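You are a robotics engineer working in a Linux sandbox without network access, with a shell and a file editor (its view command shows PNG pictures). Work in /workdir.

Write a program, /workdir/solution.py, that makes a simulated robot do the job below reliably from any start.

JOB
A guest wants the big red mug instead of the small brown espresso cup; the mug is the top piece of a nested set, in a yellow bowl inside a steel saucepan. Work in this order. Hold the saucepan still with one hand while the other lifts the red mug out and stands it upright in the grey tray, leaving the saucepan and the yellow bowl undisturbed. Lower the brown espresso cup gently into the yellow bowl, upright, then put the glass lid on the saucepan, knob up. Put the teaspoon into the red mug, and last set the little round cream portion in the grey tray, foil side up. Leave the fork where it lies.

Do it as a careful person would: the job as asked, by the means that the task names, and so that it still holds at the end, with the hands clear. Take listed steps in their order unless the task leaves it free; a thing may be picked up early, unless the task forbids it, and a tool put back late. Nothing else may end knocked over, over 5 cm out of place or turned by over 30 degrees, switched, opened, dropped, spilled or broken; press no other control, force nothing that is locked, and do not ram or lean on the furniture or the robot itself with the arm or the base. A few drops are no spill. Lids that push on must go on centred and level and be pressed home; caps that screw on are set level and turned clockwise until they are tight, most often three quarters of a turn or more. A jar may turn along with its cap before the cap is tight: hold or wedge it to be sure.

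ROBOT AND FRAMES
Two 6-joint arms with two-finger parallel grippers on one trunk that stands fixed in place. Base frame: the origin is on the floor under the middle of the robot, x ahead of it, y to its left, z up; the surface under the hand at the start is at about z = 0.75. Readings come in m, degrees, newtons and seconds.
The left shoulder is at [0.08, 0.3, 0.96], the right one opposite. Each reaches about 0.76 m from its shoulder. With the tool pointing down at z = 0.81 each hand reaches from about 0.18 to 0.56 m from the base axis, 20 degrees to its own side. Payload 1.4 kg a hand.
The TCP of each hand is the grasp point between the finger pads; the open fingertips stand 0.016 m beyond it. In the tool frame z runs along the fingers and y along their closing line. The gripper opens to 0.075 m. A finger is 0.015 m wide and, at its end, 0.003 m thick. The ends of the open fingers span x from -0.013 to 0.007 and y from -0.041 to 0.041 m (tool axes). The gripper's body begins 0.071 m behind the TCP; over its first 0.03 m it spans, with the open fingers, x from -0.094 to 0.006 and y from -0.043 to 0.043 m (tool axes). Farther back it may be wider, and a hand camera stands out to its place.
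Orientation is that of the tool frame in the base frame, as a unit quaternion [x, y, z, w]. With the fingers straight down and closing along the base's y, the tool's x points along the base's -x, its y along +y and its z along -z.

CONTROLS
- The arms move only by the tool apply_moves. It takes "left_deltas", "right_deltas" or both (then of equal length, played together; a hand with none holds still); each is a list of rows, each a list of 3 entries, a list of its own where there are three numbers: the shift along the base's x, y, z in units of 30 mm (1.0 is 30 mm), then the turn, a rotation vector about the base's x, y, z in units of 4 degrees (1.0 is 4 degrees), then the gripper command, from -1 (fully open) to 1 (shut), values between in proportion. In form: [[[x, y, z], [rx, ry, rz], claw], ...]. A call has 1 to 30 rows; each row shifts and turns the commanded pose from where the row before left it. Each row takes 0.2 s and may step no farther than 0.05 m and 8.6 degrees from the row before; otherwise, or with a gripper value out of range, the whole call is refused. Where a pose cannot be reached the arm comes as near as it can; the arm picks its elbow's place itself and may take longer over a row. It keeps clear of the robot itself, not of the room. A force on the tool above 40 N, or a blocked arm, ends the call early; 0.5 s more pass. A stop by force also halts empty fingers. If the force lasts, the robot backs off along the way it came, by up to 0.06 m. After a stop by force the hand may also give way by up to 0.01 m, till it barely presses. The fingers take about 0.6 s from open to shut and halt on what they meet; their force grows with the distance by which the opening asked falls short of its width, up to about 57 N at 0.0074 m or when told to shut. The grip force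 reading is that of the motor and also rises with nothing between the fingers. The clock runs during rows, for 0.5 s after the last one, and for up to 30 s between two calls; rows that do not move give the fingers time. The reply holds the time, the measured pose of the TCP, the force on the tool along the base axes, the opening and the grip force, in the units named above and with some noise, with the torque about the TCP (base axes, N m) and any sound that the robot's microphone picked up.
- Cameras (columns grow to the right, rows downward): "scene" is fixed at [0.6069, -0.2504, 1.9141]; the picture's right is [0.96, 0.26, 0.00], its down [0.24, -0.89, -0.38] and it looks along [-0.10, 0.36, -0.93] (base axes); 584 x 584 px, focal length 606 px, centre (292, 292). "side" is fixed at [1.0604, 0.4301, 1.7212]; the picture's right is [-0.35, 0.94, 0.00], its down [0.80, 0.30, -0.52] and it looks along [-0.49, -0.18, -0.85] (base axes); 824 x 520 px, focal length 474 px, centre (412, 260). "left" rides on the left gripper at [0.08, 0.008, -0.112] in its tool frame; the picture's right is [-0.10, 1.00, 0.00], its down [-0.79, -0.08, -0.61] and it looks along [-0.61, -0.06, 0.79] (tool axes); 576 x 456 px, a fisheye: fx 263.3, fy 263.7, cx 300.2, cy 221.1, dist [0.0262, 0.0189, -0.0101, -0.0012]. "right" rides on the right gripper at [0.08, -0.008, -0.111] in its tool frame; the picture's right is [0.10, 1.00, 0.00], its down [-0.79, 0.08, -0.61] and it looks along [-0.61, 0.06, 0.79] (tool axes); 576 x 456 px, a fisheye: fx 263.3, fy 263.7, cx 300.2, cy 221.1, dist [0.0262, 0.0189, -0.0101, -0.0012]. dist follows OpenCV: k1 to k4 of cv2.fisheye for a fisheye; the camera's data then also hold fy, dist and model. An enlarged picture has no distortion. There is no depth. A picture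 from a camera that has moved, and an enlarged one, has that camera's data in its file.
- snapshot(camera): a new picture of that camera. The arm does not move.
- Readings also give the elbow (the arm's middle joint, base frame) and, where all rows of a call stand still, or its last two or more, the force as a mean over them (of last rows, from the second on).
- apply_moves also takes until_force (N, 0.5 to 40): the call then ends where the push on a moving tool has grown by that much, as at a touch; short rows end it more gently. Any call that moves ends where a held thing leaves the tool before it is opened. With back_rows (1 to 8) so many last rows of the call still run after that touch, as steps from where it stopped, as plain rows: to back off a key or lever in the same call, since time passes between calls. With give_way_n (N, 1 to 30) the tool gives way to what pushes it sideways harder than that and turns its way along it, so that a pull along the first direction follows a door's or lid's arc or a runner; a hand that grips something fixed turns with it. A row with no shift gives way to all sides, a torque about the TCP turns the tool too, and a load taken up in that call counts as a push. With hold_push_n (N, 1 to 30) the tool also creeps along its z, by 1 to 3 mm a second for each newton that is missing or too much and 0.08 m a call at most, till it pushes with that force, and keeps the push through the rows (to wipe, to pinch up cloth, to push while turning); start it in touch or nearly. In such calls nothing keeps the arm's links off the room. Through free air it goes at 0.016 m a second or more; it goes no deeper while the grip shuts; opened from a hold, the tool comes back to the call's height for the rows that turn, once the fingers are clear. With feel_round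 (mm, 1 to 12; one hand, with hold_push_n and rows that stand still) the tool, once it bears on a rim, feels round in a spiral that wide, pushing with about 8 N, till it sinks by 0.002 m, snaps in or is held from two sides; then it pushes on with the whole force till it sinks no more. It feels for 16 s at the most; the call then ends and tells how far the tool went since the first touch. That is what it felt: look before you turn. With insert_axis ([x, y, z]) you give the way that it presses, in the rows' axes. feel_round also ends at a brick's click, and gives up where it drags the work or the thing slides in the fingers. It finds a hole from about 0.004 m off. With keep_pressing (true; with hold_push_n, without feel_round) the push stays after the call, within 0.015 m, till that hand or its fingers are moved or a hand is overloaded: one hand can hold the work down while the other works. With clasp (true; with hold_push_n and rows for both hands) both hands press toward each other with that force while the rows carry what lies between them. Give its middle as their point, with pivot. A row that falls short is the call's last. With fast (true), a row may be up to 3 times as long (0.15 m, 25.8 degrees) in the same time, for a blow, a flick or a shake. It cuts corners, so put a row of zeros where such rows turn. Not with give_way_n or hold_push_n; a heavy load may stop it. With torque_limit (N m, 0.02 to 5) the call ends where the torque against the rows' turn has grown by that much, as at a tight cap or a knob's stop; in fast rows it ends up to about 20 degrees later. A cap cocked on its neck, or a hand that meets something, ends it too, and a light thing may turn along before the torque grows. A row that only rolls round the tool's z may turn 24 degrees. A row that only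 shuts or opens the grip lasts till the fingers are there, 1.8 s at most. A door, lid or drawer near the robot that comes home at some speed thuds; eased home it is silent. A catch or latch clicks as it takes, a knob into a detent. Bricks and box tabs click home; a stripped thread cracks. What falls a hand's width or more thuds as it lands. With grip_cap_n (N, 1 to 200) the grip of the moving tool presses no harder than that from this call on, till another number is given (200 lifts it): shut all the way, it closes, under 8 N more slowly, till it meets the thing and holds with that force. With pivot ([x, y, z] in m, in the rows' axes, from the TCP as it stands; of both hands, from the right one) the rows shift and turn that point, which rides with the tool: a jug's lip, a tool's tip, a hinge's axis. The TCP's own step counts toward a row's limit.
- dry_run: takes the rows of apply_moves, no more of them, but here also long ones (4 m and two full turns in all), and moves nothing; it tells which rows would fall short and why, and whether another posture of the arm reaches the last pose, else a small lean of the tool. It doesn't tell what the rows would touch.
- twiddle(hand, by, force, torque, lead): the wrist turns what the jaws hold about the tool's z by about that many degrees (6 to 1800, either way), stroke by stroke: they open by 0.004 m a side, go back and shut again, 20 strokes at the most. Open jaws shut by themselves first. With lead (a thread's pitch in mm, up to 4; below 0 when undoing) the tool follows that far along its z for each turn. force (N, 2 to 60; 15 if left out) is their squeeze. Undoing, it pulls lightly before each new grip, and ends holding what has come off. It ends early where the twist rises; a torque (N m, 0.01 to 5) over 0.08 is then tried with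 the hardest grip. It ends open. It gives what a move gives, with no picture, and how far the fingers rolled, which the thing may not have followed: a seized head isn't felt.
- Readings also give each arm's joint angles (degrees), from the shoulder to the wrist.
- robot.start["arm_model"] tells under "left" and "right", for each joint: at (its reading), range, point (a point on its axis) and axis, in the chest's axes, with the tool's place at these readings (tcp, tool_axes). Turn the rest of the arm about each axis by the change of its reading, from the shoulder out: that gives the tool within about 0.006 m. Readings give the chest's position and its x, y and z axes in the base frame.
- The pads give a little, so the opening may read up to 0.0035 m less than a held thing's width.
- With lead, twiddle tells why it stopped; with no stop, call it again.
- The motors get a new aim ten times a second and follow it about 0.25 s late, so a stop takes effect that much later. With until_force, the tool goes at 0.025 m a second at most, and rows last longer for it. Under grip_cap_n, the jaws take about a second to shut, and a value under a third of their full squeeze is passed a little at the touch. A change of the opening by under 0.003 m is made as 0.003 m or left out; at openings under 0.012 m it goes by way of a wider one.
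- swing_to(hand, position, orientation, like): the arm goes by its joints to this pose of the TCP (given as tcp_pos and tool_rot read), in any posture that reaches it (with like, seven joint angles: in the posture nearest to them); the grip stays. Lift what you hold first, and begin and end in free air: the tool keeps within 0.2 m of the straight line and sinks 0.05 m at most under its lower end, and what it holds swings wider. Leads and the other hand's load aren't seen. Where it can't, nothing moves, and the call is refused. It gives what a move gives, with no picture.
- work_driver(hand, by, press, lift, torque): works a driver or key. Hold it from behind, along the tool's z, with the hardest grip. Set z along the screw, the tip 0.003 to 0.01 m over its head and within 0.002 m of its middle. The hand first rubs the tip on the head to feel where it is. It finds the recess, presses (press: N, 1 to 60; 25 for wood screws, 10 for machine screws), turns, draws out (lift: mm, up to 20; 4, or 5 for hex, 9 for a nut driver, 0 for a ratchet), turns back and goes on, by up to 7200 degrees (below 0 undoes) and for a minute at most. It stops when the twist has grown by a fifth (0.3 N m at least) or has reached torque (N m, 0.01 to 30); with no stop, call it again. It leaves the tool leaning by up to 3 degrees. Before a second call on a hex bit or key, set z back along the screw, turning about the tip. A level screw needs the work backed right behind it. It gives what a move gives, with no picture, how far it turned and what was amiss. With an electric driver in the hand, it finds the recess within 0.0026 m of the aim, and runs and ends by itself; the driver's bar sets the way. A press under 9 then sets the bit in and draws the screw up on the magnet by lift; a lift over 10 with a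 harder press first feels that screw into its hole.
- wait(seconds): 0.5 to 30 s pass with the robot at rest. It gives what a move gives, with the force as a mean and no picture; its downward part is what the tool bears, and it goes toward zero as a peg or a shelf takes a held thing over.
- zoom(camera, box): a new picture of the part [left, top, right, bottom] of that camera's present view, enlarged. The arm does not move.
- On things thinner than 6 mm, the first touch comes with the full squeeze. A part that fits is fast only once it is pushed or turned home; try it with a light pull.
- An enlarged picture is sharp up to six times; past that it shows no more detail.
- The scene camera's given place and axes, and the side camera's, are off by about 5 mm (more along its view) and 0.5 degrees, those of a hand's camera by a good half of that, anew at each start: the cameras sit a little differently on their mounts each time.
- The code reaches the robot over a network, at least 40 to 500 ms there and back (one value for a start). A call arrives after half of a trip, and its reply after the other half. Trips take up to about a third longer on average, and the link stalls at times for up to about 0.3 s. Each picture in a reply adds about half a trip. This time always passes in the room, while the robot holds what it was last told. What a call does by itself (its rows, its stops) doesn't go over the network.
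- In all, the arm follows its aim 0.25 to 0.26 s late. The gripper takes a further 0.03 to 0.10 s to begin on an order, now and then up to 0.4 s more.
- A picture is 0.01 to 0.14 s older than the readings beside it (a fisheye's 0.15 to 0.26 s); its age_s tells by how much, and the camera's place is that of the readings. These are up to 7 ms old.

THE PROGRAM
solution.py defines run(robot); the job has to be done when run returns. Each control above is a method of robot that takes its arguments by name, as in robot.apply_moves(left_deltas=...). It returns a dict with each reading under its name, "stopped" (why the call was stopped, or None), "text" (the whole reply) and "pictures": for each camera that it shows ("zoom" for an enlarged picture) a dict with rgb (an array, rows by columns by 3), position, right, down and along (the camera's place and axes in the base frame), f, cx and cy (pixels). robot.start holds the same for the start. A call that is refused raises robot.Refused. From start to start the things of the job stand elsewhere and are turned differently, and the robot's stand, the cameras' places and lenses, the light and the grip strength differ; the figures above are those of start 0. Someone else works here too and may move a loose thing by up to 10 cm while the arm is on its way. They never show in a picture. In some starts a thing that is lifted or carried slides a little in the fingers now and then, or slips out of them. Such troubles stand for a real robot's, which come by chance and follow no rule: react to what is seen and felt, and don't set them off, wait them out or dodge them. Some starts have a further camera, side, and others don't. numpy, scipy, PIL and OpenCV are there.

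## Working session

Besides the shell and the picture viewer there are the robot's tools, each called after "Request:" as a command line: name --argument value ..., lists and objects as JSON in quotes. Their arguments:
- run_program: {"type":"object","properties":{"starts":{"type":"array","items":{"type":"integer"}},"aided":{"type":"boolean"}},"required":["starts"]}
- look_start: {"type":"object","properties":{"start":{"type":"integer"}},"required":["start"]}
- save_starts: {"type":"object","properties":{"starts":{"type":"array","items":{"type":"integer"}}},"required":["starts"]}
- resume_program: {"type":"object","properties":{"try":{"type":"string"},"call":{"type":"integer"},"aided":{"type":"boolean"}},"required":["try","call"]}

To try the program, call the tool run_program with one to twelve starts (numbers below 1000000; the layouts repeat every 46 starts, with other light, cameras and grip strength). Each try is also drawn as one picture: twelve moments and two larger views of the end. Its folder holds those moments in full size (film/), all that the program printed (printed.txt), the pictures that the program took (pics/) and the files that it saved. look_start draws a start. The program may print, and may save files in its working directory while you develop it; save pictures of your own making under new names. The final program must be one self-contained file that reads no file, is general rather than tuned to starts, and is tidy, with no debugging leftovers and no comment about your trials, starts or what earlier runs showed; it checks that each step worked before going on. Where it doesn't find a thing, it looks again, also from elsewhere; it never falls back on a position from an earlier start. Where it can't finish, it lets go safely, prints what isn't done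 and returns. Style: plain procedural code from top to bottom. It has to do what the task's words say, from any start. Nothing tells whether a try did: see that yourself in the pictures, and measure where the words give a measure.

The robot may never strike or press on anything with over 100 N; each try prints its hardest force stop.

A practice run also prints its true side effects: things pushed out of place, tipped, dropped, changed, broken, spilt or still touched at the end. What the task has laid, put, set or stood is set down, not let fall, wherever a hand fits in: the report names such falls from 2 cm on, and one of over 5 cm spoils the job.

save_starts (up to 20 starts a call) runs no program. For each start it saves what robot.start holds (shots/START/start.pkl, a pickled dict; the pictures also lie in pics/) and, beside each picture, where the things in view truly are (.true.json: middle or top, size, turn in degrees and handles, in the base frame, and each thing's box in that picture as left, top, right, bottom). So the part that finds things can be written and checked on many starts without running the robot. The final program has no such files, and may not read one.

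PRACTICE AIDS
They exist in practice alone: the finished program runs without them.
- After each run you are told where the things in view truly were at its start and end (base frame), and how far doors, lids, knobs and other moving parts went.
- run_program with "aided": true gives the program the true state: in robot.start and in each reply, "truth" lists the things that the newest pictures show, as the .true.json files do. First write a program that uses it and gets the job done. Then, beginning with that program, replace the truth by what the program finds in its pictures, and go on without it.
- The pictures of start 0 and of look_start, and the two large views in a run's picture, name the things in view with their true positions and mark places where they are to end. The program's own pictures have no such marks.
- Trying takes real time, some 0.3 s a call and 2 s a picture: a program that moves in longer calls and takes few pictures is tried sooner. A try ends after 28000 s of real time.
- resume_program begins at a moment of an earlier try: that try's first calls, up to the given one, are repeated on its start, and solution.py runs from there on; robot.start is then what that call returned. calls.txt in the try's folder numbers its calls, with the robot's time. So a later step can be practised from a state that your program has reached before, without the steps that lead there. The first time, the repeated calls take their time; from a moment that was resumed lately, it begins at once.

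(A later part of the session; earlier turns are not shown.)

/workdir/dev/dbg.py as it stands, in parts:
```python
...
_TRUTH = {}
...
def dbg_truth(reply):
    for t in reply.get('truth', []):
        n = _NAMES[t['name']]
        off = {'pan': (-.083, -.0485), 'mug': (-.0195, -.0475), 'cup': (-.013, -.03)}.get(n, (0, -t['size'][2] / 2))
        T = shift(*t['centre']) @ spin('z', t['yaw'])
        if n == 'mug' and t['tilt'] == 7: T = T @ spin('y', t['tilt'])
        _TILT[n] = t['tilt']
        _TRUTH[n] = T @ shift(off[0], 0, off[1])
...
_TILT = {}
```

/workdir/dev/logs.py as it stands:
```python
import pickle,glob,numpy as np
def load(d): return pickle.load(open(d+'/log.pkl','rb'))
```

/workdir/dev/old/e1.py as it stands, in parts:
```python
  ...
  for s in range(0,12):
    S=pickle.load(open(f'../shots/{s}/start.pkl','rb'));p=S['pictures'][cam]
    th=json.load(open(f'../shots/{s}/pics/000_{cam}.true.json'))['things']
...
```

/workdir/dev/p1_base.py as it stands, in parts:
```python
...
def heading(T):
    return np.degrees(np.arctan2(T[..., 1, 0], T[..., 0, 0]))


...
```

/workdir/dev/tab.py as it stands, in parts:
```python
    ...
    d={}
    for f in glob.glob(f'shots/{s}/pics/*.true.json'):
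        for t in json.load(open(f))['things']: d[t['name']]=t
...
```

```bash
cd /workdir; cat dev/p5_grips.py; cat dev/p6_job.py; cat dev/dbg.py; cat dev/env.py; cat dev/build.py; cat dev/show.sh
```

```text
# ---------------------------------------------------------------- grips and goals

def pan_grips():
    along, pitch = combos([.225, .21, .195], np.arange(-10, 41, 5))
    return shift(along, 0, .087) @ pointing(180, pitch), np.abs(pitch - 15) / 100 + (.225 - along) * 5


def mug_grips():
    """Pinches of the wall, away from the handle."""
    around, side, pitch = combos(np.arange(40, 321, 10), [90, -90], np.arange(30, 73, 3))
    grips = spin('z', around) @ shift(.037, 0, .084) @ pointing(side, pitch)
    return grips, ((pitch - 25) / 45) ** 2 + .2 * (np.abs(around - 180) > 120)


def cup_grips():
    """Across the body, with the handle clear of the jaws."""
    askew, flip, pitch = combos(np.arange(-50, 51, 10), [0, 180], np.arange(5, 51, 5))
    return shift(z=.046) @ pointing(askew + flip, pitch), np.abs(pitch - 20) / 100 + (askew / 90) ** 2


def lid_grips():
    towards, pitch, short = combos(np.arange(0, 360, 5), np.arange(30, 71, 2), [0, .004, .008])
    return shift(z=.052) @ pointing(towards, pitch) @ shift(.003, 0, -short), np.abs(pitch - 40) / 200 + 40 * short


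def cream_grips():
    towards, pitch = combos(np.arange(0, 360, 10), np.arange(-20, 41, 5))
    return shift(z=.003) @ pointing(towards, pitch) @ shift(.003, 0, -.016), np.abs(pitch - 10) / 100


def spoon_grips():
    """Near the handle's end, with the fingertips on the table."""
    towards, pitch = combos([0, 180], np.arange(-45, 46, 5))
    return shift(-.048, 0, 0) @ pointing(towards, pitch) @ shift(.003, 0, -.016), np.abs(pitch) / 100


def tray_spots(name, inset):
    x, y, yaw = combos(np.linspace(-1, 1, 5), np.linspace(-1, 1, 5), np.arange(0, 360, 15))
    spots = THING['tray'] @ shift(x * (.098 - inset), y * (.108 - inset), .003) @ spin('z', yaw)
    space = room(apply(spots, OUTLINE[name]), 0, [name])
    return spots[space > .012], np.exp(-space[space > .012] / .015)


def mug_goals():
    """In the tray, rather on the side of the hand that will bring the spoon."""
    spots, cost = tray_spots('mug', .065)
    return spots, cost + 5 * np.maximum(0, length(spots[:, :2, 3] - arm_base('left')[:2]) - .55)


def spoon_goals():
    """Bowl down on the mug's floor, leaning a little."""
    towards, lean, roll = combos(np.arange(0, 360, 15), [0, 10, 20], np.arange(0, 360, 30))
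    axis = THING['mug'] @ shift(z=.05) @ spin('z', towards) @ spin('y', 90 + lean)
    return axis @ shift(-.018, 0, 0) @ spin('x', roll) @ shift(z=-.005), lean / 100


# ---------------------------------------------------------------- taking and setting down

SQUEEZE = {'pan': 25, 'mug': 200, 'cup': 25, 'lid': 200, 'spoon': 200, 'cream': 6}
HELD = {'pan': (.012, .032), 'mug': (.002, .014), 'cup': (.052, .068), 'lid': (.03, .045), 'spoon': (.004, .018),
        'cream': (.025, .045)}
WEIGHT = {'mug': 3., 'cup': 1., 'lid': 3., 'spoon': .2, 'cream': .1}


def survey():
    for h in SIDE:
        if HAND[h]['holds'] != 'pan':
            park(h)
    call('snapshot', camera='scene')
    THING.update(_TRUTH)
    THING.pop('fork', None)


def best_grip(hand, name, grips, cost):
    value = pick_merit(hand, name, grips) - cost
    dbg('grip', hand, name, 'value %.2f' % value.max(), np.degrees(inverse(hand, as_read(hand, THING[name] @ grips[value.argmax()]))[0]).round())  # DBG
    if value.max() < -5:
        raise Trouble('the %s hand has no way to take the %s' % (hand, name))
    return THING[name] @ grips[value.argmax()]


def reach_for(hand, name, grips, cost):
    """Bring the open fingers round a thing, looking again at each stage of the way."""
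    first = best_grip(hand, name, grips, cost)
    set_jaws(hand, JAWS[name])
    travel(hand, backed(first, .07, .045))
    locate(hand, glance(hand), name, .014)
    change = length(gap(first, THING[name] @ grips)[:, 3:])
    target = best_grip(hand, name, grips, cost + .4 * change + 9 * (change > .7))
    if length(gap(first, target)[3:]) > .1:
        glide(hand, backed(target, .06, .03))
        locate(hand, glance(hand), name, .007)
    for back, up in ((.035, .025), (.012, .014), (0, 0)):
        glide(hand, backed(target, back, up), .008)
        if locate(hand, glance(hand), name, .004) > .012:
            raise Trouble('the %s has moved' % name)
    settle(hand, target, .0015)


def take(hand, name, grips, cost):
    reach_for(hand, name, grips, cost)
    set_jaws(hand, 0, SQUEEZE[name])
    if not HELD[name][0] < opening(hand) < HELD[name][1]:
        raise Trouble('the %s is not between the fingers' % name)
    HAND[hand].update(holds=name, grip=np.linalg.inv(THING[name]) @ tool(hand))


def lift(hand):
    """Take up the weight, go straight up, and then level the thing on the way out."""
    name, start = HAND[hand]['holds'], tool(hand)
    drive(hand, line(start, shift(z=.012) @ start, .004), load=WEIGHT[name])
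    drive(hand, line(tool(hand), shift(z=.04) @ start, .006))
    if name == 'mug':
        upright = gap(THING[name], levelled(THING[name]))
        inward = arm_base(hand)[:2] - start[:2, 3]
        glide(hand, nudge(start, np.r_[.025 * inward, .1, upright[3:]]), .008, .005)
    check_hold(hand, glance(hand), .004)


def touch_down(hand, target):
    """Lower what the hand holds, then let the arm bear less and less of it until it sinks no more."""
    drive(hand, line(tool(hand), target, .004), free=False)
    q = inverse(hand, as_read(hand, target))[0]
    unit = sag(hand, q, 1.) / (forward(hand, q) - forward(hand, q + sag(hand, q, 1.)))[2, 3]
    for depth in np.arange(.004, .04, .004):
        aim = corrected(hand, forward(hand, q + unit * depth))
        drive(hand, aim[None], free=False)
        if tool(hand)[2, 3] - aim[2, 3] > .005 + .0012 * HAND[hand]['load']:
            dbg('touched', 'early %.1f' % ((tool(hand) - target)[2, 3] * 1e3))  # DBG
            return
    raise Trouble('nothing is under the %s' % HAND[hand]['holds'])


def let_go(hand):
    h = HAND[hand]
    name = h['holds']
    THING[name] = carried(hand)
    h.update(way=np.zeros(6), bias=np.zeros(6), load=0.)
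    drive(hand, tool(hand)[None], free=False)
    set_jaws(hand, JAWS[name])
    h.update(holds=None, grip=None)
    drive(hand, line(tool(hand), backed(tool(hand), .012, .014), .005))
    drive(hand, line(tool(hand), backed(tool(hand), .03, .04), .012))


def seat_lid(hand, goal):
    """Set the lid down, and lift and shift it until the scene camera shows it centred."""
    h = HAND[hand]
    for _ in range(4):
        bias = h['bias'].copy()
        touch_down(hand, goal @ h['grip'])
        from_above(hand, .003)
        dbg('lid off', np.round(gap(goal, carried(hand))[:3] * 1e3, 1))  # DBG
        dbg_true('lid', 'pan')  # DBG
        if length(gap(goal, carried(hand))[:2]) < .0035:
            return
        h['bias'] = bias
        glide(hand, shift(z=.02) @ goal @ h['grip'], .005, .0015)


def put(hand, goals, cost, mark):
    """Carry what the hand holds to the best of the goals and set it down, guided by the sight of mark."""
    h = HAND[hand]
    name = h['holds']
    value = place_merit(hand, name, goals @ h['grip']) - cost
    goal = goals[value.argmax()]
    dbg('put', name, 'value %.2f' % value.max(), goal[:3, 3], np.degrees(inverse(hand, goal @ h['grip'])[0]).round())  # DBG
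    if value.max() < -5:
        raise Trouble('no place for the %s is within reach' % name)
    for stage, height in enumerate(DESCENT[name]):
        hover = shift(z=height) @ goal @ h['grip']
        if stage:
            glide(hand, hover, .008)
        else:
            travel(hand, lookout(hand, hover, mark) if name == 'spoon' else hover)
        picture = glance(hand)
        check_hold(hand, picture, .003)
        if not stage or in_sight(hand, tool(hand), mark) > .25:
            locate(hand, picture, mark, .005 if stage else .014)
        if name == 'spoon' and not stage:
            travel(hand, shift(z=height) @ goal @ h['grip'], margin=.02)
    if name in ('mug', 'lid'):
        from_above(hand, .006)
    glide(hand, shift(z=.02 if name == 'lid' else .012) @ goal @ h['grip'], .006, .0015)
    if name == 'lid':
        seat_lid(hand, goal)
    else:
        touch_down(hand, goal @ h['grip'])
    let_go(hand)


# ---------------------------------------------------------------- the job

def turned_about(T):
    return T @ spin('z', np.arange(0, 360, 10)), np.zeros(36)


def recover(hand):
    """After trouble: open the fingers if they have lost their hold, and get up and away."""
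    h = HAND[hand]
    name = h['holds']
    if name:
        call('wait', seconds=.5)
    if name and not HELD[name][0] < opening(hand) < HELD[name][1]:
        h.update(holds=None, grip=None, load=0.)
    if not h['holds'] and h['claw'] > .9:
        set_jaws(hand, max(.03, opening(hand) + .01))
    drive(hand, line(tool(hand), backed(tool(hand), .02, .04), .008), free=False)


def move(hand, name, grips, goals, mark):
    for _ in range(4):
        dbg('=== move', name)  # DBG
        try:
            if not HAND[hand]['holds']:
                take(hand, name, *shortlist(hand, name, *grips, *goals()))
                lift(hand)
            put(hand, *goals(), mark)
            return
        except Trouble as trouble:
            dbg('TROUBLE', trouble)  # DBG
            recover(hand)
            survey()
    raise Trouble('gave up on ' + name)


def job():
    for hand in SIDE:
        wake(hand)
        gauge_mount(hand, ROBOT.start['pictures'][hand])
    survey()
    take('left', 'pan', *pan_grips())
    move('right', 'mug', mug_grips(), mug_goals, 'tray')
    set_jaws('left', JAWS['pan'])
    HAND['left']['holds'] = None
    glide('left', backed(tool('left'), .02, .05))
    survey()
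    dbg_true('pan', 'bowl', 'mug')
    move('left', 'cup', cup_grips(), lambda: turned_about(shift(*THING['bowl'][:2, 3], TABLE + .019)), 'pan')
    survey()
    dbg_true('pan', 'bowl', 'cup')
    move('left', 'lid', lid_grips(), lambda: turned_about(THING['pan'] @ shift(z=.082)), 'pan')
    survey()
    dbg_true('pan', 'lid')
    move('left', 'spoon', spoon_grips(), spoon_goals, 'mug')
    survey()
    dbg_true('mug', 'spoon')
    move('right', 'cream', cream_grips(), lambda: tray_spots('cream', .035), 'tray')
    survey()


def run(robot):
    global ROBOT
    ROBOT = robot
    NOW.update(robot.start)
    try:
        job()
    except Trouble as trouble:
        print(trouble)
    finally:
        dbg_end()


import pickle as _pickle, time as _time
np.set_printoptions(precision=3, suppress=True, linewidth=200)
_LOG = []
_N = [0]
_TRUTH = {}
_NAMES = {'saucepan': 'pan', 'red mug': 'mug', 'yellow bowl': 'bowl', 'spoon tray': 'tray', 'espresso cup': 'cup',
          'saucepan lid': 'lid', 'teaspoon': 'spoon', 'cream portion': 'cream', 'fork': 'fork'}
def dbg(*a):
    with open('dbg.txt', 'a') as f: print('[%d %.0fs]' % (_N[0], NOW.get('time', 0)), *a, file=f)
def dbg_truth(reply):
    for t in reply.get('truth', []):
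        n = _NAMES[t['name']]
        off = {'pan': (-.083, -.0485), 'mug': (-.0195, -.0475), 'cup': (-.013, -.03)}.get(n, (0, -t['size'][2] / 2))
        T = shift(*t['centre']) @ spin('z', t['yaw'])
        if n == 'mug' and t['tilt'] == 7: T = T @ spin('y', t['tilt'])
        _TILT[n] = t['tilt']
        _TRUTH[n] = T @ shift(off[0], 0, off[1])
def dbg_call(control, arguments, reply):
    _N[0] += 1
    dbg_truth(reply)
    extra = [l for l in reply['text'].split('\n') if l and not l.startswith(('left_', 'right_', 'chest', 'time', 'stops so far', 'truth')) and 'allow a turn' not in l]
    if control == 'apply_moves' and (extra or reply['stopped']): dbg('!!', reply['stopped'], [e[:250] for e in extra])
def dbg_drive(hand, n, miss, free):
    h = HAND[hand]; T = reading(hand); q = inverse(hand, T)[0]
    dq = np.degrees(inverse(hand, h['aim'])[0] - q)
    _LOG.append(dict(kind='drive', hand=hand, n=n, miss=miss, free=free, q=q, dq=dq, way=h['way'].copy(), load=h['load'], holds=h['holds'], F=NOW[hand + '_ft_force']))
    if VERBOSE: dbg(' drive', hand[0], n, 'at', np.round(tool(hand)[:3, 3], 4), 'miss', np.round(miss[:3] * 1e3, 1), np.round(np.degrees(miss[3:]), 1), 'bias', np.round(h['bias'][:3] * 1e3), 'elb %.0f' % np.degrees(q[2]), 'F', NOW[hand + '_ft_force'], '' if free else 'contact')
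def dbg_keep(kind, **k):
    import copy
    _LOG.append(dict(kind=kind, call=_N[0], truth=copy.deepcopy(_TRUTH), THING=copy.deepcopy(THING), HAND=copy.deepcopy(HAND), NOW={a: b for a, b in NOW.items() if a.startswith(('left_', 'right_'))}, **copy.deepcopy(k)))
def dbg_end():
    dbg_sheet()
    _pickle.dump(_LOG, open('log.pkl', 'wb'))
VERBOSE = True
_FIT = {}
def dbg_fit(view, name, px, seen, good, miss):
    _FIT.update(view=view, name=name, px=px, seen=seen, good=good, miss=miss)
def dbg_draw(label='', crop=True, size=400):
    f = _FIT; im = np.clip(f['view']['rgb'][..., ::-1], 0, 255).astype(np.uint8)
    im = np.where(f['view']['seen'][..., None] > 0, im, im // 2 + np.uint8([50, 0, 0]))
    px = np.clip(f['px'], 0, im.shape[1::-1]); lo, hi = px.min(0), px.max(0); c = (lo + hi) / 2; r = max((hi - lo).max() / 2 + 25, 70) if crop else 290
    k = size / (2 * r); M = np.array([[k, 0, size / 2 - k * c[0]], [0, k, size / 2 - k * c[1]]])
    im = cv2.warpAffine(im, M, (size, size), flags=cv2.INTER_CUBIC)
    for p, s, g in zip(f['px'] * k + M[:, 2], f['seen'], f['good']):
        if np.abs(p).max() < 2000: cv2.circle(im, (int(p[0] * 16), int(p[1] * 16)), 14, (0, 255, 0) if g > .5 else (255, 0, 255) if s else (255, 200, 0), -1, cv2.LINE_AA, 4)
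    cv2.putText(im, label, (3, size - 6), 0, .45, (0, 0, 0), 3); cv2.putText(im, label, (3, size - 6), 0, .45, (255, 255, 255), 1)
    return im
_SP = []
def dbg_spot(s): _SP.append(float(s))

_IMS = []
def dbg_look(hand, name, picture, guess, found, quality, doubt):
    g = gap(guess, found); h = HAND[hand]
    dbg('LOOK' if doubt > 0 else 'HOLD', hand[0], name, 'doubt %.3f q %.2f' % (abs(doubt), quality), np.round(g[:3] * 1e3, 1), np.round(np.degrees(g[3:]), 1), 'offset', np.round(h['offset'] * 1e3), '#%d' % len(_IMS))
    _IMS.append(dbg_draw('%d %s %s %.2f' % (len(_IMS), hand[0], name, quality), size=260))
    dbg_keep('look', hand=hand, name=name, pic=picture, guess=guess, found=found, quality=quality, doubt=doubt)
def dbg_sheet():
    ims = list(_IMS)
    if not ims: return
    while len(ims) % 6: ims.append(0 * ims[0])
    cv2.imwrite('fits.jpg', np.vstack([np.hstack(ims[i:i + 6]) for i in range(0, len(ims), 6)]))
def dbg_true(*names):
    for n in names:
        if n in _TRUTH: dbg('   truth', n, np.round(_TRUTH[n][:3, 3], 4), 'yaw %.0f' % heading(_TRUTH[n]), 'tilt', _TILT.get(n))
_TILT = {}
import sys,time,glob,json,pickle
sys.path.insert(0,'/workdir/dev')
import os
exec(''.join(open('/workdir/dev/'+f).read() for f in('p1_base.py','dbg.py','p2_move.py','p3_see.py','p3b_find.py','p4_plan.py','p5_grips.py') if os.path.exists('/workdir/dev/'+f)))
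def dbg(*a): pass
from logs import load
def sheet(ims,out,cols):
    while len(ims)%cols: ims.append(0*ims[0])
    cv2.imwrite(out,np.vstack([np.hstack(ims[i:i+cols]) for i in range(0,len(ims),cols)]))
def restore(e):
    NOW.update(e['NOW']);HAND.clear();HAND.update(e['HAND']);THING.clear();THING.update(e['THING'])
import sys,re
final='final' in sys.argv
parts=[a for a in sys.argv[1:] if a.endswith('.py')] or ['p3_see.py','p3b_find.py','p4_plan.py','p5_grips.py','p6_job.py']
s=''.join(open('/workdir/dev/'+f).read() for f in ['p1_base.py']+([] if final else ['dbg.py'])+['p2_move.py']+parts)
if final: s=''.join(l for l in s.splitlines(True) if '# DBG' not in l)
open('/workdir/solution.py','w').write(s); compile(s,'solution.py','exec'); print(len(s.splitlines()),'lines')
#!/bin/bash
for d in "$@"; do echo $d; grep -v ' drive \|travel\|jaws . *[a-z]* 0\.0[357]\|mount' $d/dbg.txt | sed 's/offset.*#/#/; s/doubt //; s/  */ /g' | cut -c1-120; done
```

```bash
cd /workdir; ls runs | tail -12; dev/show.sh runs/017*; ls runs/017*/
```

```text
012_start17
012_start20
012_start26
012_start33
012_start42
013_start0
014_start0
015_start0
016_start0
016_start1
017_start0
017_start1
runs/017_start0
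[5 15s] grip left pan value 0.96 [-33. 14. 108. 45. -8. -32.]
[9 25s] LOOK l pan 0.014 q 0.80 [-3.3 7. 5.6] [ 1.8 -0.2 0.7] #0
[9 25s] grip left pan value 0.96 [-34. 14. 107. 47. -10. -34.]
[11 28s] LOOK l pan 0.004 q 0.92 [ 0.2 -0.7 0.2] [-0.5 -0.3 -0.1] #1
[13 31s] LOOK l pan 0.004 q 0.85 [ 0.6 -0. -0.5] [-0.1 -0.2 -0. ] #2
[15 33s] LOOK l pan 0.004 q 0.82 [ 0.7 0.5 -0.5] [ 0. -0.3 0. ] #3
[16 36s] jaws left 0 0.0243 24.4
[16 36s] === move mug
[16 36s] grip right mug value 1.55 [39. 57. 45. 27. 3. -4.]
[20 50s] LOOK r mug 0.014 q 0.79 [ -0.4 1.5 -10.1] [-6.5 3. -0. ] #4
[20 50s] grip right mug value 1.14 [41. 61. 38. 27. 6. -5.]
[22 52s] LOOK r mug 0.007 q 0.79 [-0.8 -3.8 -2.9] [-0.4 0. -0. ] #5
[26 57s] LOOK r mug 0.004 q 0.82 [ 0. -3.6 0.7] [-0.1 0. 0. ] #6
[28 59s] LOOK r mug 0.004 q 0.84 [-2.5 -1.9 -1.6] [-0.2 0.5 0. ] #7
[30 61s] LOOK r mug 0.004 q 0.75 [ 1.1 -3. -0.7] [-0.2 -0.2 -0. ] #8
[35 66s] jaws right 0 0.0093 57.3
[41 76s] HOLD r mug 0.004 q 0.65 [ 4.6 -1.7 -0.4] [-2.1 -2.6 0. ] #9
[41 76s] put mug value 0.78 [ 0.48 -0.081 0.753] [ 29. 24. 113. -8. 20. 19.]
[44 84s] HOLD r mug 0.003 q 0.70 [ 1.1 2.3 -1.4] [ 1.8 -0.3 0. ] #10
[44 84s] LOOK r tray 0.014 q 0.50 [10.3 -1.3 -2.6] [ 2.6 -3.3 -1. ] #11
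[44 84s] TROUBLE the right hand does not see the tray where it was
[50 102s] === move mug
[50 102s] put mug value 0.78 [ 0.48 -0.081 0.753] [ 29. 24. 112. -6. 21. 18.]
[54 116s] HOLD r mug 0.003 q 0.74 [ 2.4 -4.8 -1. ] [-5.1 3.4 -0. ] #12
[54 116s] LOOK r tray 0.014 q 0.51 [ 7.7 -1.7 -1.7] [ 1.9 -3.5 -0.7] #13
[56 120s] HOLD r mug 0.003 q 0.67 [ 1.5 1.2 -0.4] [ 0.6 3. -0. ] #14
[56 120s] LOOK r tray 0.005 q 0.57 [-0.4 0.6 -0.6] [ 0.9 -0.2 -0.1] #15
[57 120s] LOOK r mug 0.006 q 0.59 [-15.5 9.9 0. ] [-0.9 -1.8 0. ] #16
[60 126s] touched early 6.1
[72 154s] truth pan [0.55 0.13 0.75] yaw 180 tilt 0
[72 154s] truth bowl [0.545 0.133 0.754] yaw -173 tilt 14
[72 154s] truth mug [ 0.515 -0.101 0.754] yaw 99 tilt 0
[72 154s] === move cup
[72 154s] grip left cup value 1.70 [ 6. 40. 79. 55. -20. -69.]
[76 163s] LOOK l cup 0.014 q 0.72 [ 9.6 3.7 -2.7] [-0.3 -1. 0. ] #17
[76 163s] grip left cup value 1.71 [ 6. 41. 78. 54. -20. -68.]
[79 167s] LOOK l cup 0.004 q 0.10 [-1.8 1.6 0.8] [-0. -0. -0.] #18
[79 167s] TROUBLE the left hand does not see the cup where it was
[83 178s] === move cup
[83 178s] grip left cup value 1.57 [ 3. 38. 83. 58. 26. 88.]
[87 188s] LOOK l cup 0.014 q 0.65 [-3.8 -2.9 -2.3] [ 0.7 -0.2 -0. ] #19
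[87 188s] grip left cup value 1.58 [ 2. 37. 85. 56. 25. 87.]
[90 192s] LOOK l cup 0.004 q 0.72 [ 0. -0.8 0.1] [ 0.5 0.7 -0. ] #20
[92 194s] LOOK l cup 0.004 q 0.84 [ 0.3 -0.2 0.7] [-0.1 0.2 -0. ] #21
[94 197s] LOOK l cup 0.004 q 0.92 [-0. 0.7 0.8] [ 0.1 0.1 -0. ] #22
[97 201s] jaws left 0 0.0615 22.2
[100 204s] HOLD l cup 0.004 q 0.96 [1.5 0.6 0.9] [ 0.1 -0.1 -0. ] #23
[100 204s] put cup value 0.85 [0.545 0.133 0.769] [-18. 48. 62. 45. 5. 10.]
[103 212s] HOLD l cup 0.003 q 0.91 [0.1 0.1 2.4] [-1.7 -2.9 0. ] #24
[103 212s] LOOK l pan 0.014 q 0.98 [ 11.8 -1.7 -12.7] [ 0.6 -0.6 1.4] #25
[106 217s] HOLD l cup 0.003 q 0.72 [-0.6 0.6 0.3] [-0.7 2.3 -0. ] #26
[106 217s] LOOK l pan 0.005 q 0.98 [-1. 0.8 2.4] [ 0.1 -0.1 -0.8] #27
[112 225s] HOLD l cup 0.003 q 0.77 [ 0.5 -0.8 3.3] [ 0.3 -2.6 0. ] #28
[112 225s] LOOK l pan 0.005 q 0.95 [-0.7 0.3 3.5] [0.1 0.2 1.7] #29
[116 232s] touched early 10.2
[123 248s] truth pan [0.55 0.13 0.75] yaw 180 tilt 0
[123 248s] truth bowl [0.551 0.13 0.755] yaw -174 tilt 0
[123 248s] truth cup [0.554 0.129 0.768] yaw 152 tilt 6
[123 248s] === move lid
[123 248s] grip left lid value 0.74 [-0. 86. 15. 13. -3. -3.]
[127 258s] LOOK l lid 0.014 q 0.67 [-1.6 5. 10.1] [ 1.6 -0.6 -0. ] #30
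[127 258s] grip left lid value 0.95 [-0. 82. 21. 10. -3. -2.]
[130 262s] LOOK l lid 0.004 q 0.63 [0.3 1. 1.4] [ 0.1 0. -0. ] #31
[132 265s] LOOK l lid 0.004 q 0.76 [-0.6 -0.2 -1.3] [-0. 0. 0.] #32
[134 267s] LOOK l lid 0.004 q 0.81 [-1.4 -0.4 1.6] [-0. 0.3 0. ] #33
[137 271s] jaws left 0 0.0402 56.5
[140 275s] HOLD l lid 0.004 q 0.88 [ 0.3 -0.1 1.2] [-0.1 -0.6 -0. ] #34
[140 275s] put lid value 0.97 [0.55 0.13 0.833] [-17. 25. 109. -19. 7. 3.]
[144 285s] HOLD l lid 0.003 q 0.82 [-1. -0.4 -3.8] [-1.5 0.9 0. ] #35
[144 285s] LOOK l pan 0.014 q 0.27 [ 6.9 3.3 -6.8] [ 2. -0.3 -0.7] #36
[144 285s] TROUBLE the left hand does not see the pan where it was
[150 303s] === move lid
[150 303s] put lid value 0.97 [0.55 0.13 0.833] [-18. 24. 109. -19. 6. 5.]
[154 318s] HOLD l lid 0.003 q 0.82 [-0.2 -0.3 0.3] [-0.1 -0.1 0. ] #37
[154 318s] LOOK l pan 0.014 q 0.24 [ 2.3 -0.4 0.2] [-0.1 -0.1 -0. ] #38
[154 318s] TROUBLE the left hand does not see the pan where it was
[160 337s] === move lid
[160 337s] put lid value 0.97 [0.55 0.13 0.833] [-18. 24. 109. -19. 6. 5.]
[165 352s] HOLD l lid 0.003 q 0.80 [ 0.3 -0.3 0.1] [-0.1 0.1 0. ] #39
[165 352s] LOOK l pan 0.014 q 0.23 [2.6 0.1 0.5] [-0.1 -0. -0.2] #40
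[165 352s] TROUBLE the left hand does not see the pan where it was
[171 371s] === move lid
[171 371s] put lid value 0.97 [0.55 0.13 0.833] [-18. 24. 109. -19. 6. 5.]
[176 387s] HOLD l lid 0.003 q 0.80 [ 0.3 0.4 -0.1] [ 0. -0.1 0. ] #41
[176 387s] LOOK l pan 0.014 q 0.25 [ 4.9 -0.6 1.9] [-0.1 -0.3 -0.2] #42
[176 387s] TROUBLE the left hand does not see the pan where it was
runs/017_start1
[5 15s] grip left pan value 0.99 [-21. 18. 103. 45. -5. -20.]
[9 25s] LOOK l pan 0.014 q 0.81 [ -2.5 -12.3 13.1] [-1. -1.2 -0.7] #0
[9 25s] grip left pan value 0.99 [-22. 15. 104. 45. -5. -21.]
[12 29s] LOOK l pan 0.004 q 0.91 [-0.2 0.8 -0.5] [-0.4 -0.4 0.1] #1
[14 32s] LOOK l pan 0.004 q 0.90 [-0.3 -1.9 -0.6] [-0.2 -0.1 -0.3] #2
[19 37s] LOOK l pan 0.004 q 0.81 [0.8 0.4 0.1] [-0.2 -0.3 0. ] #3
[23 43s] jaws left 0 0.0246 24.0
[23 43s] === move mug
[23 43s] grip right mug value 0.77 [42. 68. 35. 12. 13. 2.]
[28 60s] LOOK r mug 0.014 q 0.84 [ 0.7 14.1 14.6] [-4.9 -1. 0. ] #4
[28 60s] grip right mug value 0.27 [45. 70. 33. 4. 17. -3.]
[29 62s] !! None ['right hand out of reach, approached as far as the arm can: row 5 (row 5: the arm would meet the other
[30 63s] !! None ['right hand out of reach, approached as far as the arm can: row 3 (row 3: the arm would meet the other
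[31 64s] !! None ['right hand out of reach, approached as far as the arm can: row 3 (row 3: the arm would meet the other
[34 68s] LOOK r mug 0.007 q 0.89 [ 0.6 -0.8 -1. ] [-0.1 -0.1 0. ] #5
[35 69s] !! None ['right hand out of reach, approached as far as the arm can: row 3 (row 3: the arm would meet the other
[36 70s] !! None ['right hand out of reach, approached as far as the arm can: row 2 (row 2: the arm would meet the other
[36 70s] TROUBLE the right hand does not get where it is sent
[37 71s] !! None ['right hand out of reach, approached as far as the arm can: row 2 (row 2: the arm would meet the other
[38 72s] !! None ['right hand out of reach, approached as far as the arm can: row 1 (row 1: the arm would meet the other
[47 119s] === move mug
[47 119s] grip right mug value -0.60 [ 45. 75. 21. 13. -10. -9.]
[51 136s] !! None ['right hand out of reach, approached as far as the arm can: row 4 (row 4: the arm would meet the othe
[52 138s] !! None ['right hand out of reach, approached as far as the arm can: row 3 (row 3: the arm would meet the othe
[52 138s] TROUBLE the right hand does not get where it is sent
[53 138s] !! None ['right hand out of reach, approached as far as the arm can: row 1 (row 1: the arm would meet the othe
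[58 154s] === move mug
[58 154s] grip right mug value -0.85 [ 45. 78. 16. 16. -11. -9.]
[62 171s] !! None ['right hand out of reach, approached as far as the arm can: row 4 (row 4: the arm would meet the othe
[65 175s] LOOK r mug 0.014 q 0.86 [30.3 14.4 -3.5] [-8.9 -5.9 0. ] #6
[65 175s] grip right mug value -8.67 [ 44. 75. 6. 68. 3. -17.]
[65 175s] TROUBLE the right hand has no way to take the mug
[69 189s] === move mug
[69 189s] grip right mug value -8.29 [ 46. 77. 6. 121. -8. 172.]
[69 189s] TROUBLE the right hand has no way to take the mug
runs/017_start0/:
calls.txt
dbg.txt
film
film.png
fits.jpg
log.pkl
pics
printed.txt
solution.py

runs/017_start1/:
calls.txt
dbg.txt
film
film.png
fits.jpg
log.pkl
pics
printed.txt
solution.py
```

```bash
cd /workdir; cat > dev/pick.py <<'E'
import sys,cv2,numpy as np
im=cv2.imread(sys.argv[1]+'/fits.jpg'); ks=[int(a) for a in sys.argv[2:]]
ims=[im[k//6*260:k//6*260+260,k%6*260:k%6*260+260] for k in ks]
c=min(len(ims),5)
while len(ims)%c: ims.append(0*ims[0])
cv2.imwrite('/tmp/pick.jpg',np.vstack([np.hstack(ims[i:i+c]) for i in range(0,len(ims),c)]))
E
python3 dev/pick.py runs/017_start0 11 15 16 17 18 25 29 35 36 38
```

```text
(no output)
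```

View /tmp/pick.jpg

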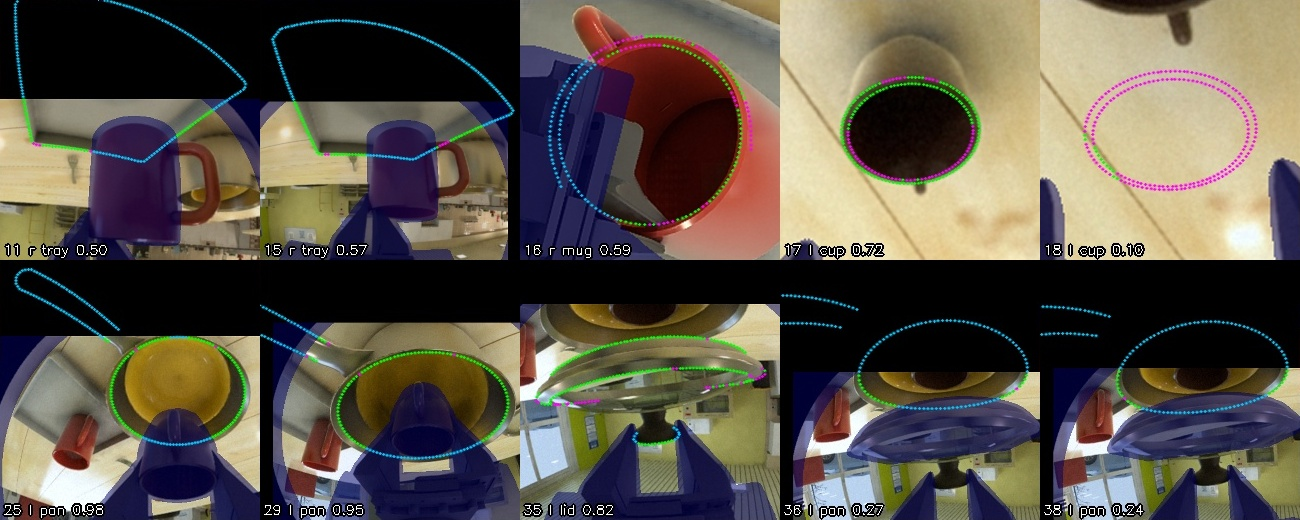

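View /workdir/runs/017_start1/film.png

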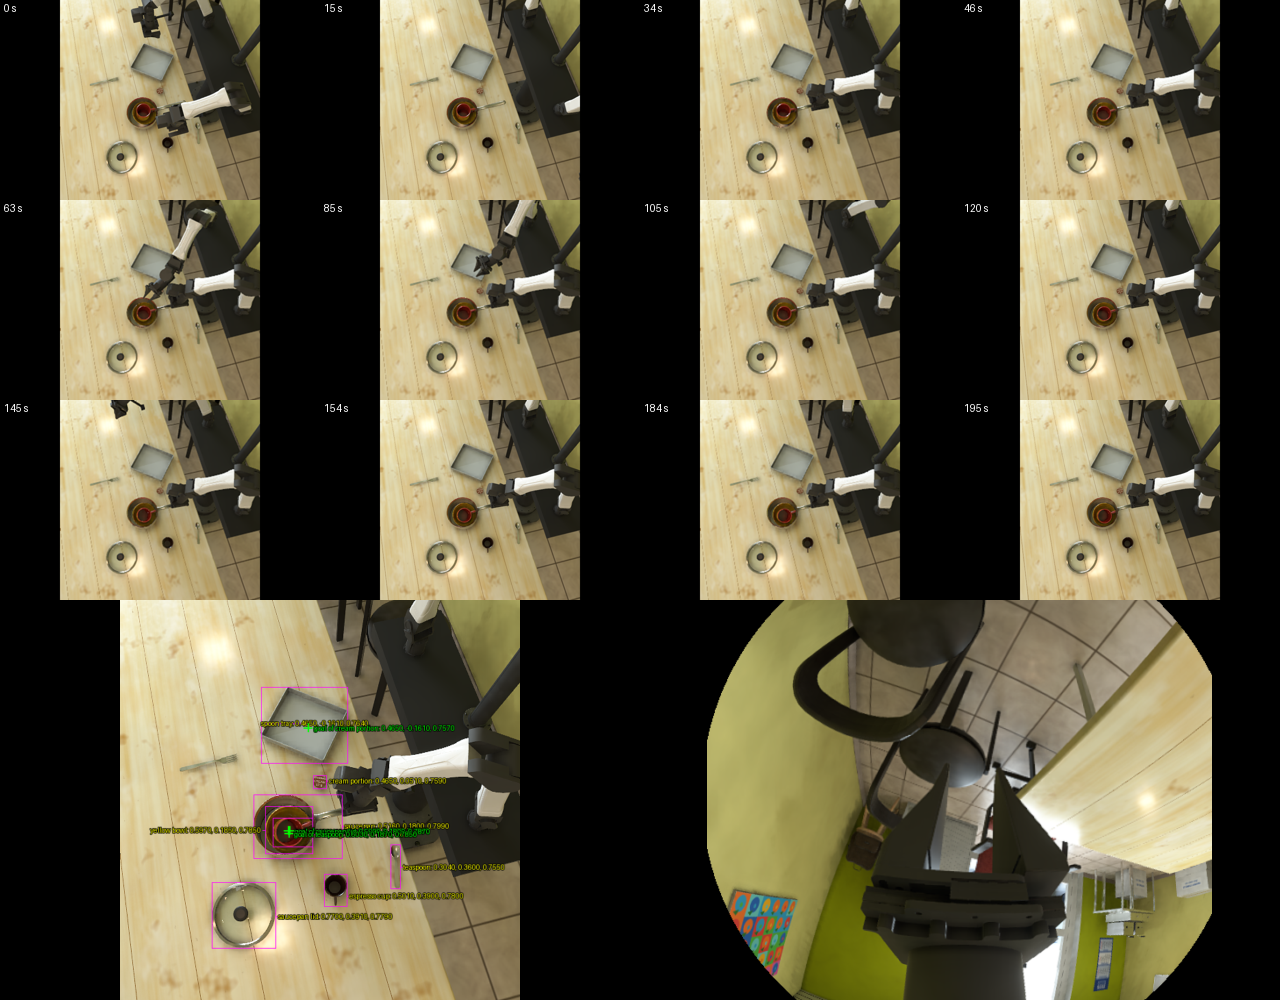

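```bash
cd /workdir; cat > /tmp/a1.py <<'E'
exec(open('/workdir/dev/env.py').read())
import pickle
for s in range(46):
    st=pickle.load(open(f'shots/{s}/start.pkl','rb'))
    tr={}
    for f in glob.glob(f'shots/{s}/pics/*.true.json'):
        j=json.load(open(f)); j=j if isinstance(j,list) else j.get('things',j)
        for t in j: tr[t['name']]=t
    if s==0: print(tr['yellow bowl'],tr['red mug'],tr['fork'])
    _TRUTH.clear(); dbg_truth({'truth':list(tr.values())})
    o='%2d'%s
    for n in ('pan','bowl','mug','cup','lid','spoon','cream','tray','fork'):
        if n in _TRUTH:
            T=_TRUTH[n]; p=T[:3,3]-(_TRUTH['pan'][:3,3] if n in('bowl','mug') and 'pan' in _TRUTH else 0)
            o+=' | %s %.3f %.3f'%(n[:2],p[0],p[1])+(' %4.0f'%heading(T) if n not in('lid','cream','bowl') else '')+(' t%s'%_TILT[n] if n in('bowl','mug') else '')
        else: o+=' | %s -'%n[:2]
    print(o.replace('0.','.'),'side' if 'side' in st['pictures'] else '')
E
python3 /tmp/a1.py; cat runs/017_start0/printed.txt | head
```

```text
{'name': 'yellow bowl', 'centre': [0.544, 0.13, 0.785], 'size': [0.14, 0.136, 0.061], 'yaw': -180.0, 'tilt': 12, 'foot_top_z': [0.741, 0.83], 'box': [129, 253, 164, 291]} {'name': 'red mug', 'centre': [0.526, 0.13, 0.823], 'size': [0.117, 0.078, 0.095], 'yaw': -180.0, 'tilt': 7, 'foot_top_z': [0.768, 0.877], 'handles': [[0.475, 0.13, 0.823]], 'box': [126, 252, 182, 342]} {'name': 'fork', 'centre': [0.75, -0.15, 0.756], 'size': [0.19, 0.024, 0.012], 'yaw': -180.0, 'tilt': 0, 'foot_top_z': [0.75, 0.762], 'box': [96, 292, 146, 338]}
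 0 | pa .550 .130  180 | bo -.006 .000 t12 | mu .001 .000 -180 t7 | cu .484 .360   75 | li .793 .309 | sp .237 .425  -89 | cr .263 -.120 | tr .478 -.097  -98 | fo .750 -.150 -180 side
 1 | pa .600 .180  180 | bo -.006 .000 t12 | mu .001 .000 -180 t7 | cu .498 .377   77 | li .770 .391 | sp .304 .360 -103 | cr .465 .051 | tr .465 -.161   52 | fo .800 -.100 -180 side
 2 | pa .600 .130  180 | bo -.006 .000 t12 | mu .001 .000 -180 t7 | cu .435 .441   -1 | li .661 .394 | sp .312 .439  139 | cr .343 -.058 | tr .514 -.220   -5 | fo .800 -.150 -180 side
 3 | pa .550 .130  180 | bo -.006 .000 t12 | mu .001 .000 -180 t7 | cu .468 .327  -88 | li .804 .316 | sp .242 .351  118 | cr .309 -.086 | tr .526 -.116    3 | fo .750 -.150 -180 side
 4 | pa .550 .130  180 | bo -.006 .000 t12 | mu .001 .000 -180 t7 | cu .445 .394   77 | li .770 .343 | sp .413 .272    4 | cr .244 -.006 | tr .452 -.192  179 | fo .750 -.150 -180 side
 5 | pa .550 .180  180 | bo -.006 .000 t12 | mu .001 .000 -180 t7 | cu .546 .413  116 | li .730 .450 | sp .323 .479 -158 | cr .301 .039 | tr .492 -.242  140 | fo .750 -.100 -180 side
 6 | pa .550 .130  180 | bo -.006 .000 t12 | mu .001 .000 -180 t7 | cu .517 .388   23 | li .785 .337 | sp .351 .434  -23 | cr .251 .085 | tr .456 -.189   -5 | fo .750 -.150 -180 side
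 7 | pa .550 .130  180 | bo -.006 .000 t12 | mu .001 .000 -180 t7 | cu .515 .364   -8 | li .789 .391 | sp .375 .385   77 | cr .316 -.053 | tr .401 -.267   77 | fo .750 -.150 -180 side
 8 | pa .500 .180  180 | bo -.006 .000 t12 | mu .001 .000 -180 t7 | cu .471 .429  145 | li .767 .430 | sp .243 .515   16 | cr .377 -.011 | tr .458 -.211 -178 | fo .700 -.100 -180 side
 9 | pa .550 .130  180 | bo -.006 .000 t12 | mu .001 .000 -180 t7 | cu .453 .374   -5 | li .729 .356 | sp .287 .376  -82 | cr .318 -.078 | tr .433 -.294  -88 | fo .750 -.150 -180 side
10 | pa .550 .130  180 | bo -.006 .000 t12 | mu .001 .000 -180 t7 | cu .350 .433  173 | li .666 .362 | sp .447 .357 -117 | cr .268 -.059 | tr .431 -.281   89 | fo .750 -.150 -180 side
11 | pa .550 .130  180 | bo -.006 .000 t12 | mu .001 .000 -180 t7 | cu .399 .436 -168 | li .783 .362 | sp .313 .322  148 | cr .258 -.036 | tr .516 -.300 -175 | fo .750 -.150 -180 side
12 | pa .500 .180  180 | bo -.006 .000 t12 | mu .001 .000 -180 t7 | cu .483 .421  -79 | li .675 .420 | sp .233 .465  -14 | cr .366 .023 | tr .445 -.169   84 | fo .700 -.100 -180 side
13 | pa .550 .130  180 | bo -.006 .000 t12 | mu .001 .000 -180 t7 | cu .407 .393   98 | li .678 .355 | sp .308 .333  -65 | cr .270 -.053 | tr .467 -.116  -16 | fo .750 -.150 -180 side
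14 | pa .550 .130  180 | bo -.006 .000 t12 | mu .001 .000 -180 t7 | cu .577 .436 -176 | li .767 .275 | sp .292 .303  -71 | cr .334 -.067 | tr .473 -.266  -78 | fo .750 -.150 -180 side
15 | pa .550 .130  180 | bo -.006 .000 t12 | mu .001 .000 -180 t7 | cu .442 .361    7 | li .773 .313 | sp .333 .396  -66 | cr .283 -.105 | tr .480 -.235  -12 | fo .750 -.150 -180 side
16 | pa .550 .130  180 | bo -.006 .000 t12 | mu .001 .000 -180 t7 | cu .572 .299 -111 | li .774 .332 | sp .395 .312 -151 | cr .244 .119 | tr .494 -.268   79 | fo .750 -.150 -180 side
17 | pa .550 .180  180 | bo -.006 .000 t12 | mu .001 .000 -180 t7 | cu .537 .478 -162 | li .715 .424 | sp .259 .386   -9 | cr .464 .015 | tr .457 -.162  -88 | fo .750 -.100 -180 side
18 | pa .600 .180  180 | bo -.006 .000 t12 | mu .001 .000 -180 t7 | cu .552 .447 -124 | li .740 .412 | sp .314 .499  -55 | cr .316 -.060 | tr .536 -.125  160 | fo .800 -.100 -180 side
19 | pa .550 .180  180 | bo -.006 .000 t12 | mu .001 .000 -180 t7 | cu .449 .354    0 | li .680 .422 | sp .294 .465   21 | cr .248 .092 | tr .410 -.235  107 | fo .750 -.100 -180 side
20 | pa .450 .230  180 | bo -.006 .000 t12 | mu .001 .000 -180 t7 | cu .358 .508 -180 | li .764 .471 | sp .211 .589  -82 | cr .343 .064 | tr .326 -.146 -149 | fo .650 -.050 -180 side
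21 | pa .550 .130  180 | bo -.006 .000 t12 | mu .001 .000 -180 t7 | cu .556 .424 -175 | li .761 .375 | sp .334 .381 -104 | cr .291 -.102 | tr .483 -.297   80 | fo .750 -.150 -180 side
22 | pa .550 .130  180 | bo -.006 .000 t12 | mu .001 .000 -180 t7 | cu .389 .379   30 | li .605 .365 | sp .245 .345  -69 | cr .298 .000 | tr .459 -.259  -20 | fo .750 -.150 -180 side
23 | pa .550 .130  180 | bo -.006 .000 t12 | mu .001 .000 -180 t7 | cu .545 .351 -160 | li .804 .329 | sp .356 .303  -59 | cr .289 -.031 | tr .466 -.259  177 | fo .750 -.150 -180 side
24 | pa .550 .130  180 | bo -.006 .000 t12 | mu .001 .000 -180 t7 | cu .455 .361  155 | li .673 .360 | sp .309 .441    7 | cr .384 -.006 | tr .436 -.255  -20 | fo .750 -.150 -180 side
25 | pa .550 .130  180 | bo -.006 .000 t12 | mu .001 .000 -180 t7 | cu .467 .440  -53 | li .818 .350 | sp .315 .349  168 | cr .413 -.006 | tr .458 -.260  110 | fo .750 -.150 -180 side
26 | pa .600 .130  180 | bo -.006 .000 t12 | mu .001 .000 -180 t7 | cu .611 .344  131 | li .797 .366 | sp .380 .452  -44 | cr .400 -.096 | tr .557 -.152   90 | fo .800 -.150 -180 side
27 | pa .550 .180  180 | bo -.006 .000 t12 | mu .001 .000 -180 t7 | cu .540 .391   59 | li .785 .345 | sp .440 .374   87 | cr .250 -.056 | tr .454 -.211  101 | fo .750 -.100 -180 side
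28 | pa .550 .130  180 | bo -.006 .000 t12 | mu .001 .000 -180 t7 | cu .567 .319  108 | li .725 .338 | sp .274 .346  -73 | cr .256 .109 | tr .558 -.303    3 | fo .750 -.150 -180 side
29 | pa .550 .130  180 | bo -.006 .000 t12 | mu .001 .000 -180 t7 | cu .519 .376  -71 | li .781 .354 | sp .322 .395  -58 | cr .265 -.099 | tr .429 -.274   73 | fo .750 -.150 -180 side
30 | pa .550 .180  180 | bo -.006 .000 t12 | mu .001 .000 -180 t7 | cu .530 .325  126 | li .754 .410 | sp .358 .424  169 | cr .285 -.005 | tr .507 -.212   19 | fo .750 -.100 -180 side
31 | pa .550 .130  180 | bo -.006 .000 t12 | mu .001 .000 -180 t7 | cu .570 .273   68 | li .787 .300 | sp .304 .376  136 | cr .305 -.094 | tr .459 -.146  -90 | fo .750 -.150 -180 side
32 | pa .500 .180  180 | bo -.006 .000 t12 | mu .001 .000 -180 t7 | cu .463 .419  170 | li .762 .426 | sp .235 .378   81 | cr .380 .019 | tr .410 -.203   59 | fo .700 -.100 -180 side
33 | pa .500 .180  180 | bo -.006 .000 t12 | mu .001 .000 -180 t7 | cu .448 .427  143 | li .782 .412 | sp .228 .396   40 | cr .211 -.053 | tr .406 -.131 -120 | fo .700 -.100 -180 side
34 | pa .550 .130  180 | bo -.006 .000 t12 | mu .001 .000 -180 t7 | cu .560 .459  -12 | li .792 .352 | sp .290 .363   94 | cr .346 -.011 | tr .501 -.226   83 | fo .750 -.150 -180 side
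35 | pa .500 .180  180 | bo -.006 .000 t12 | mu .001 .000 -180 t7 | cu .445 .390 -154 | li .717 .377 | sp .316 .458  110 | cr .266 -.020 | tr .448 -.064    3 | fo .700 -.100 -180 side
36 | pa .550 .130  180 | bo -.006 .000 t12 | mu .001 .000 -180 t7 | cu .523 .397 -172 | li .808 .362 | sp .269 .480  -47 | cr .255 -.012 | tr .523 -.245 -171 | fo .750 -.150 -180 side
37 | pa .550 .130  180 | bo -.006 .000 t12 | mu .001 .000 -180 t7 | cu .585 .384  -83 | li .773 .389 | sp .337 .429  -37 | cr .307 -.120 | tr .498 -.225  -79 | fo .750 -.150 -180 side
38 | pa .550 .130  180 | bo -.006 .000 t12 | mu .001 .000 -180 t7 | cu .475 .439 -152 | li .765 .378 | sp .271 .344  137 | cr .255 -.014 | tr .481 -.233 -121 | fo .750 -.150 -180 side
39 | pa .550 .130  180 | bo -.006 .000 t12 | mu .001 .000 -180 t7 | cu .504 .353 -156 | li .714 .355 | sp .303 .337   40 | cr .265 -.003 | tr .374 -.226  -55 | fo .750 -.150 -180 side
40 | pa .550 .130  180 | bo -.006 .000 t12 | mu .001 .000 -180 t7 | cu .515 .408  -33 | li .800 .380 | sp .374 .341   37 | cr .255 -.087 | tr .502 -.155 -159 | fo .750 -.150 -180 side
41 | pa .600 .130  180 | bo -.006 .000 t12 | mu .001 .000 -180 t7 | cu .493 .365   71 | li .695 .342 | sp .369 .321 -124 | cr .344 -.068 | tr .529 -.228   23 | fo .800 -.150 -180 side
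42 | pa .550 .130  180 | bo -.006 .000 t12 | mu .001 .000 -180 t7 | cu .560 .431  -18 | li .800 .371 | sp .368 .399  -50 | cr .249 .053 | tr .441 -.269  120 | fo .750 -.150 -180 side
43 | pa .550 .130  180 | bo -.006 .000 t12 | mu .001 .000 -180 t7 | cu .367 .452 -125 | li .799 .330 | sp .423 .331    5 | cr .315 -.091 | tr .470 -.226   -5 | fo .750 -.150 -180 side
44 | pa .550 .130  180 | bo -.006 .000 t12 | mu .001 .000 -180 t7 | cu .466 .313   85 | li .773 .382 | sp .351 .448  -94 | cr .335 -.080 | tr .465 -.293  152 | fo .750 -.150 -180 side
45 | pa .550 .130  180 | bo -.006 .000 t12 | mu .001 .000 -180 t7 | cu .559 .345 -116 | li .777 .350 | sp .451 .352  -66 | cr .246 .029 | tr .438 -.191 -134 | fo .750 -.150 -180 side
gave up on lid
```

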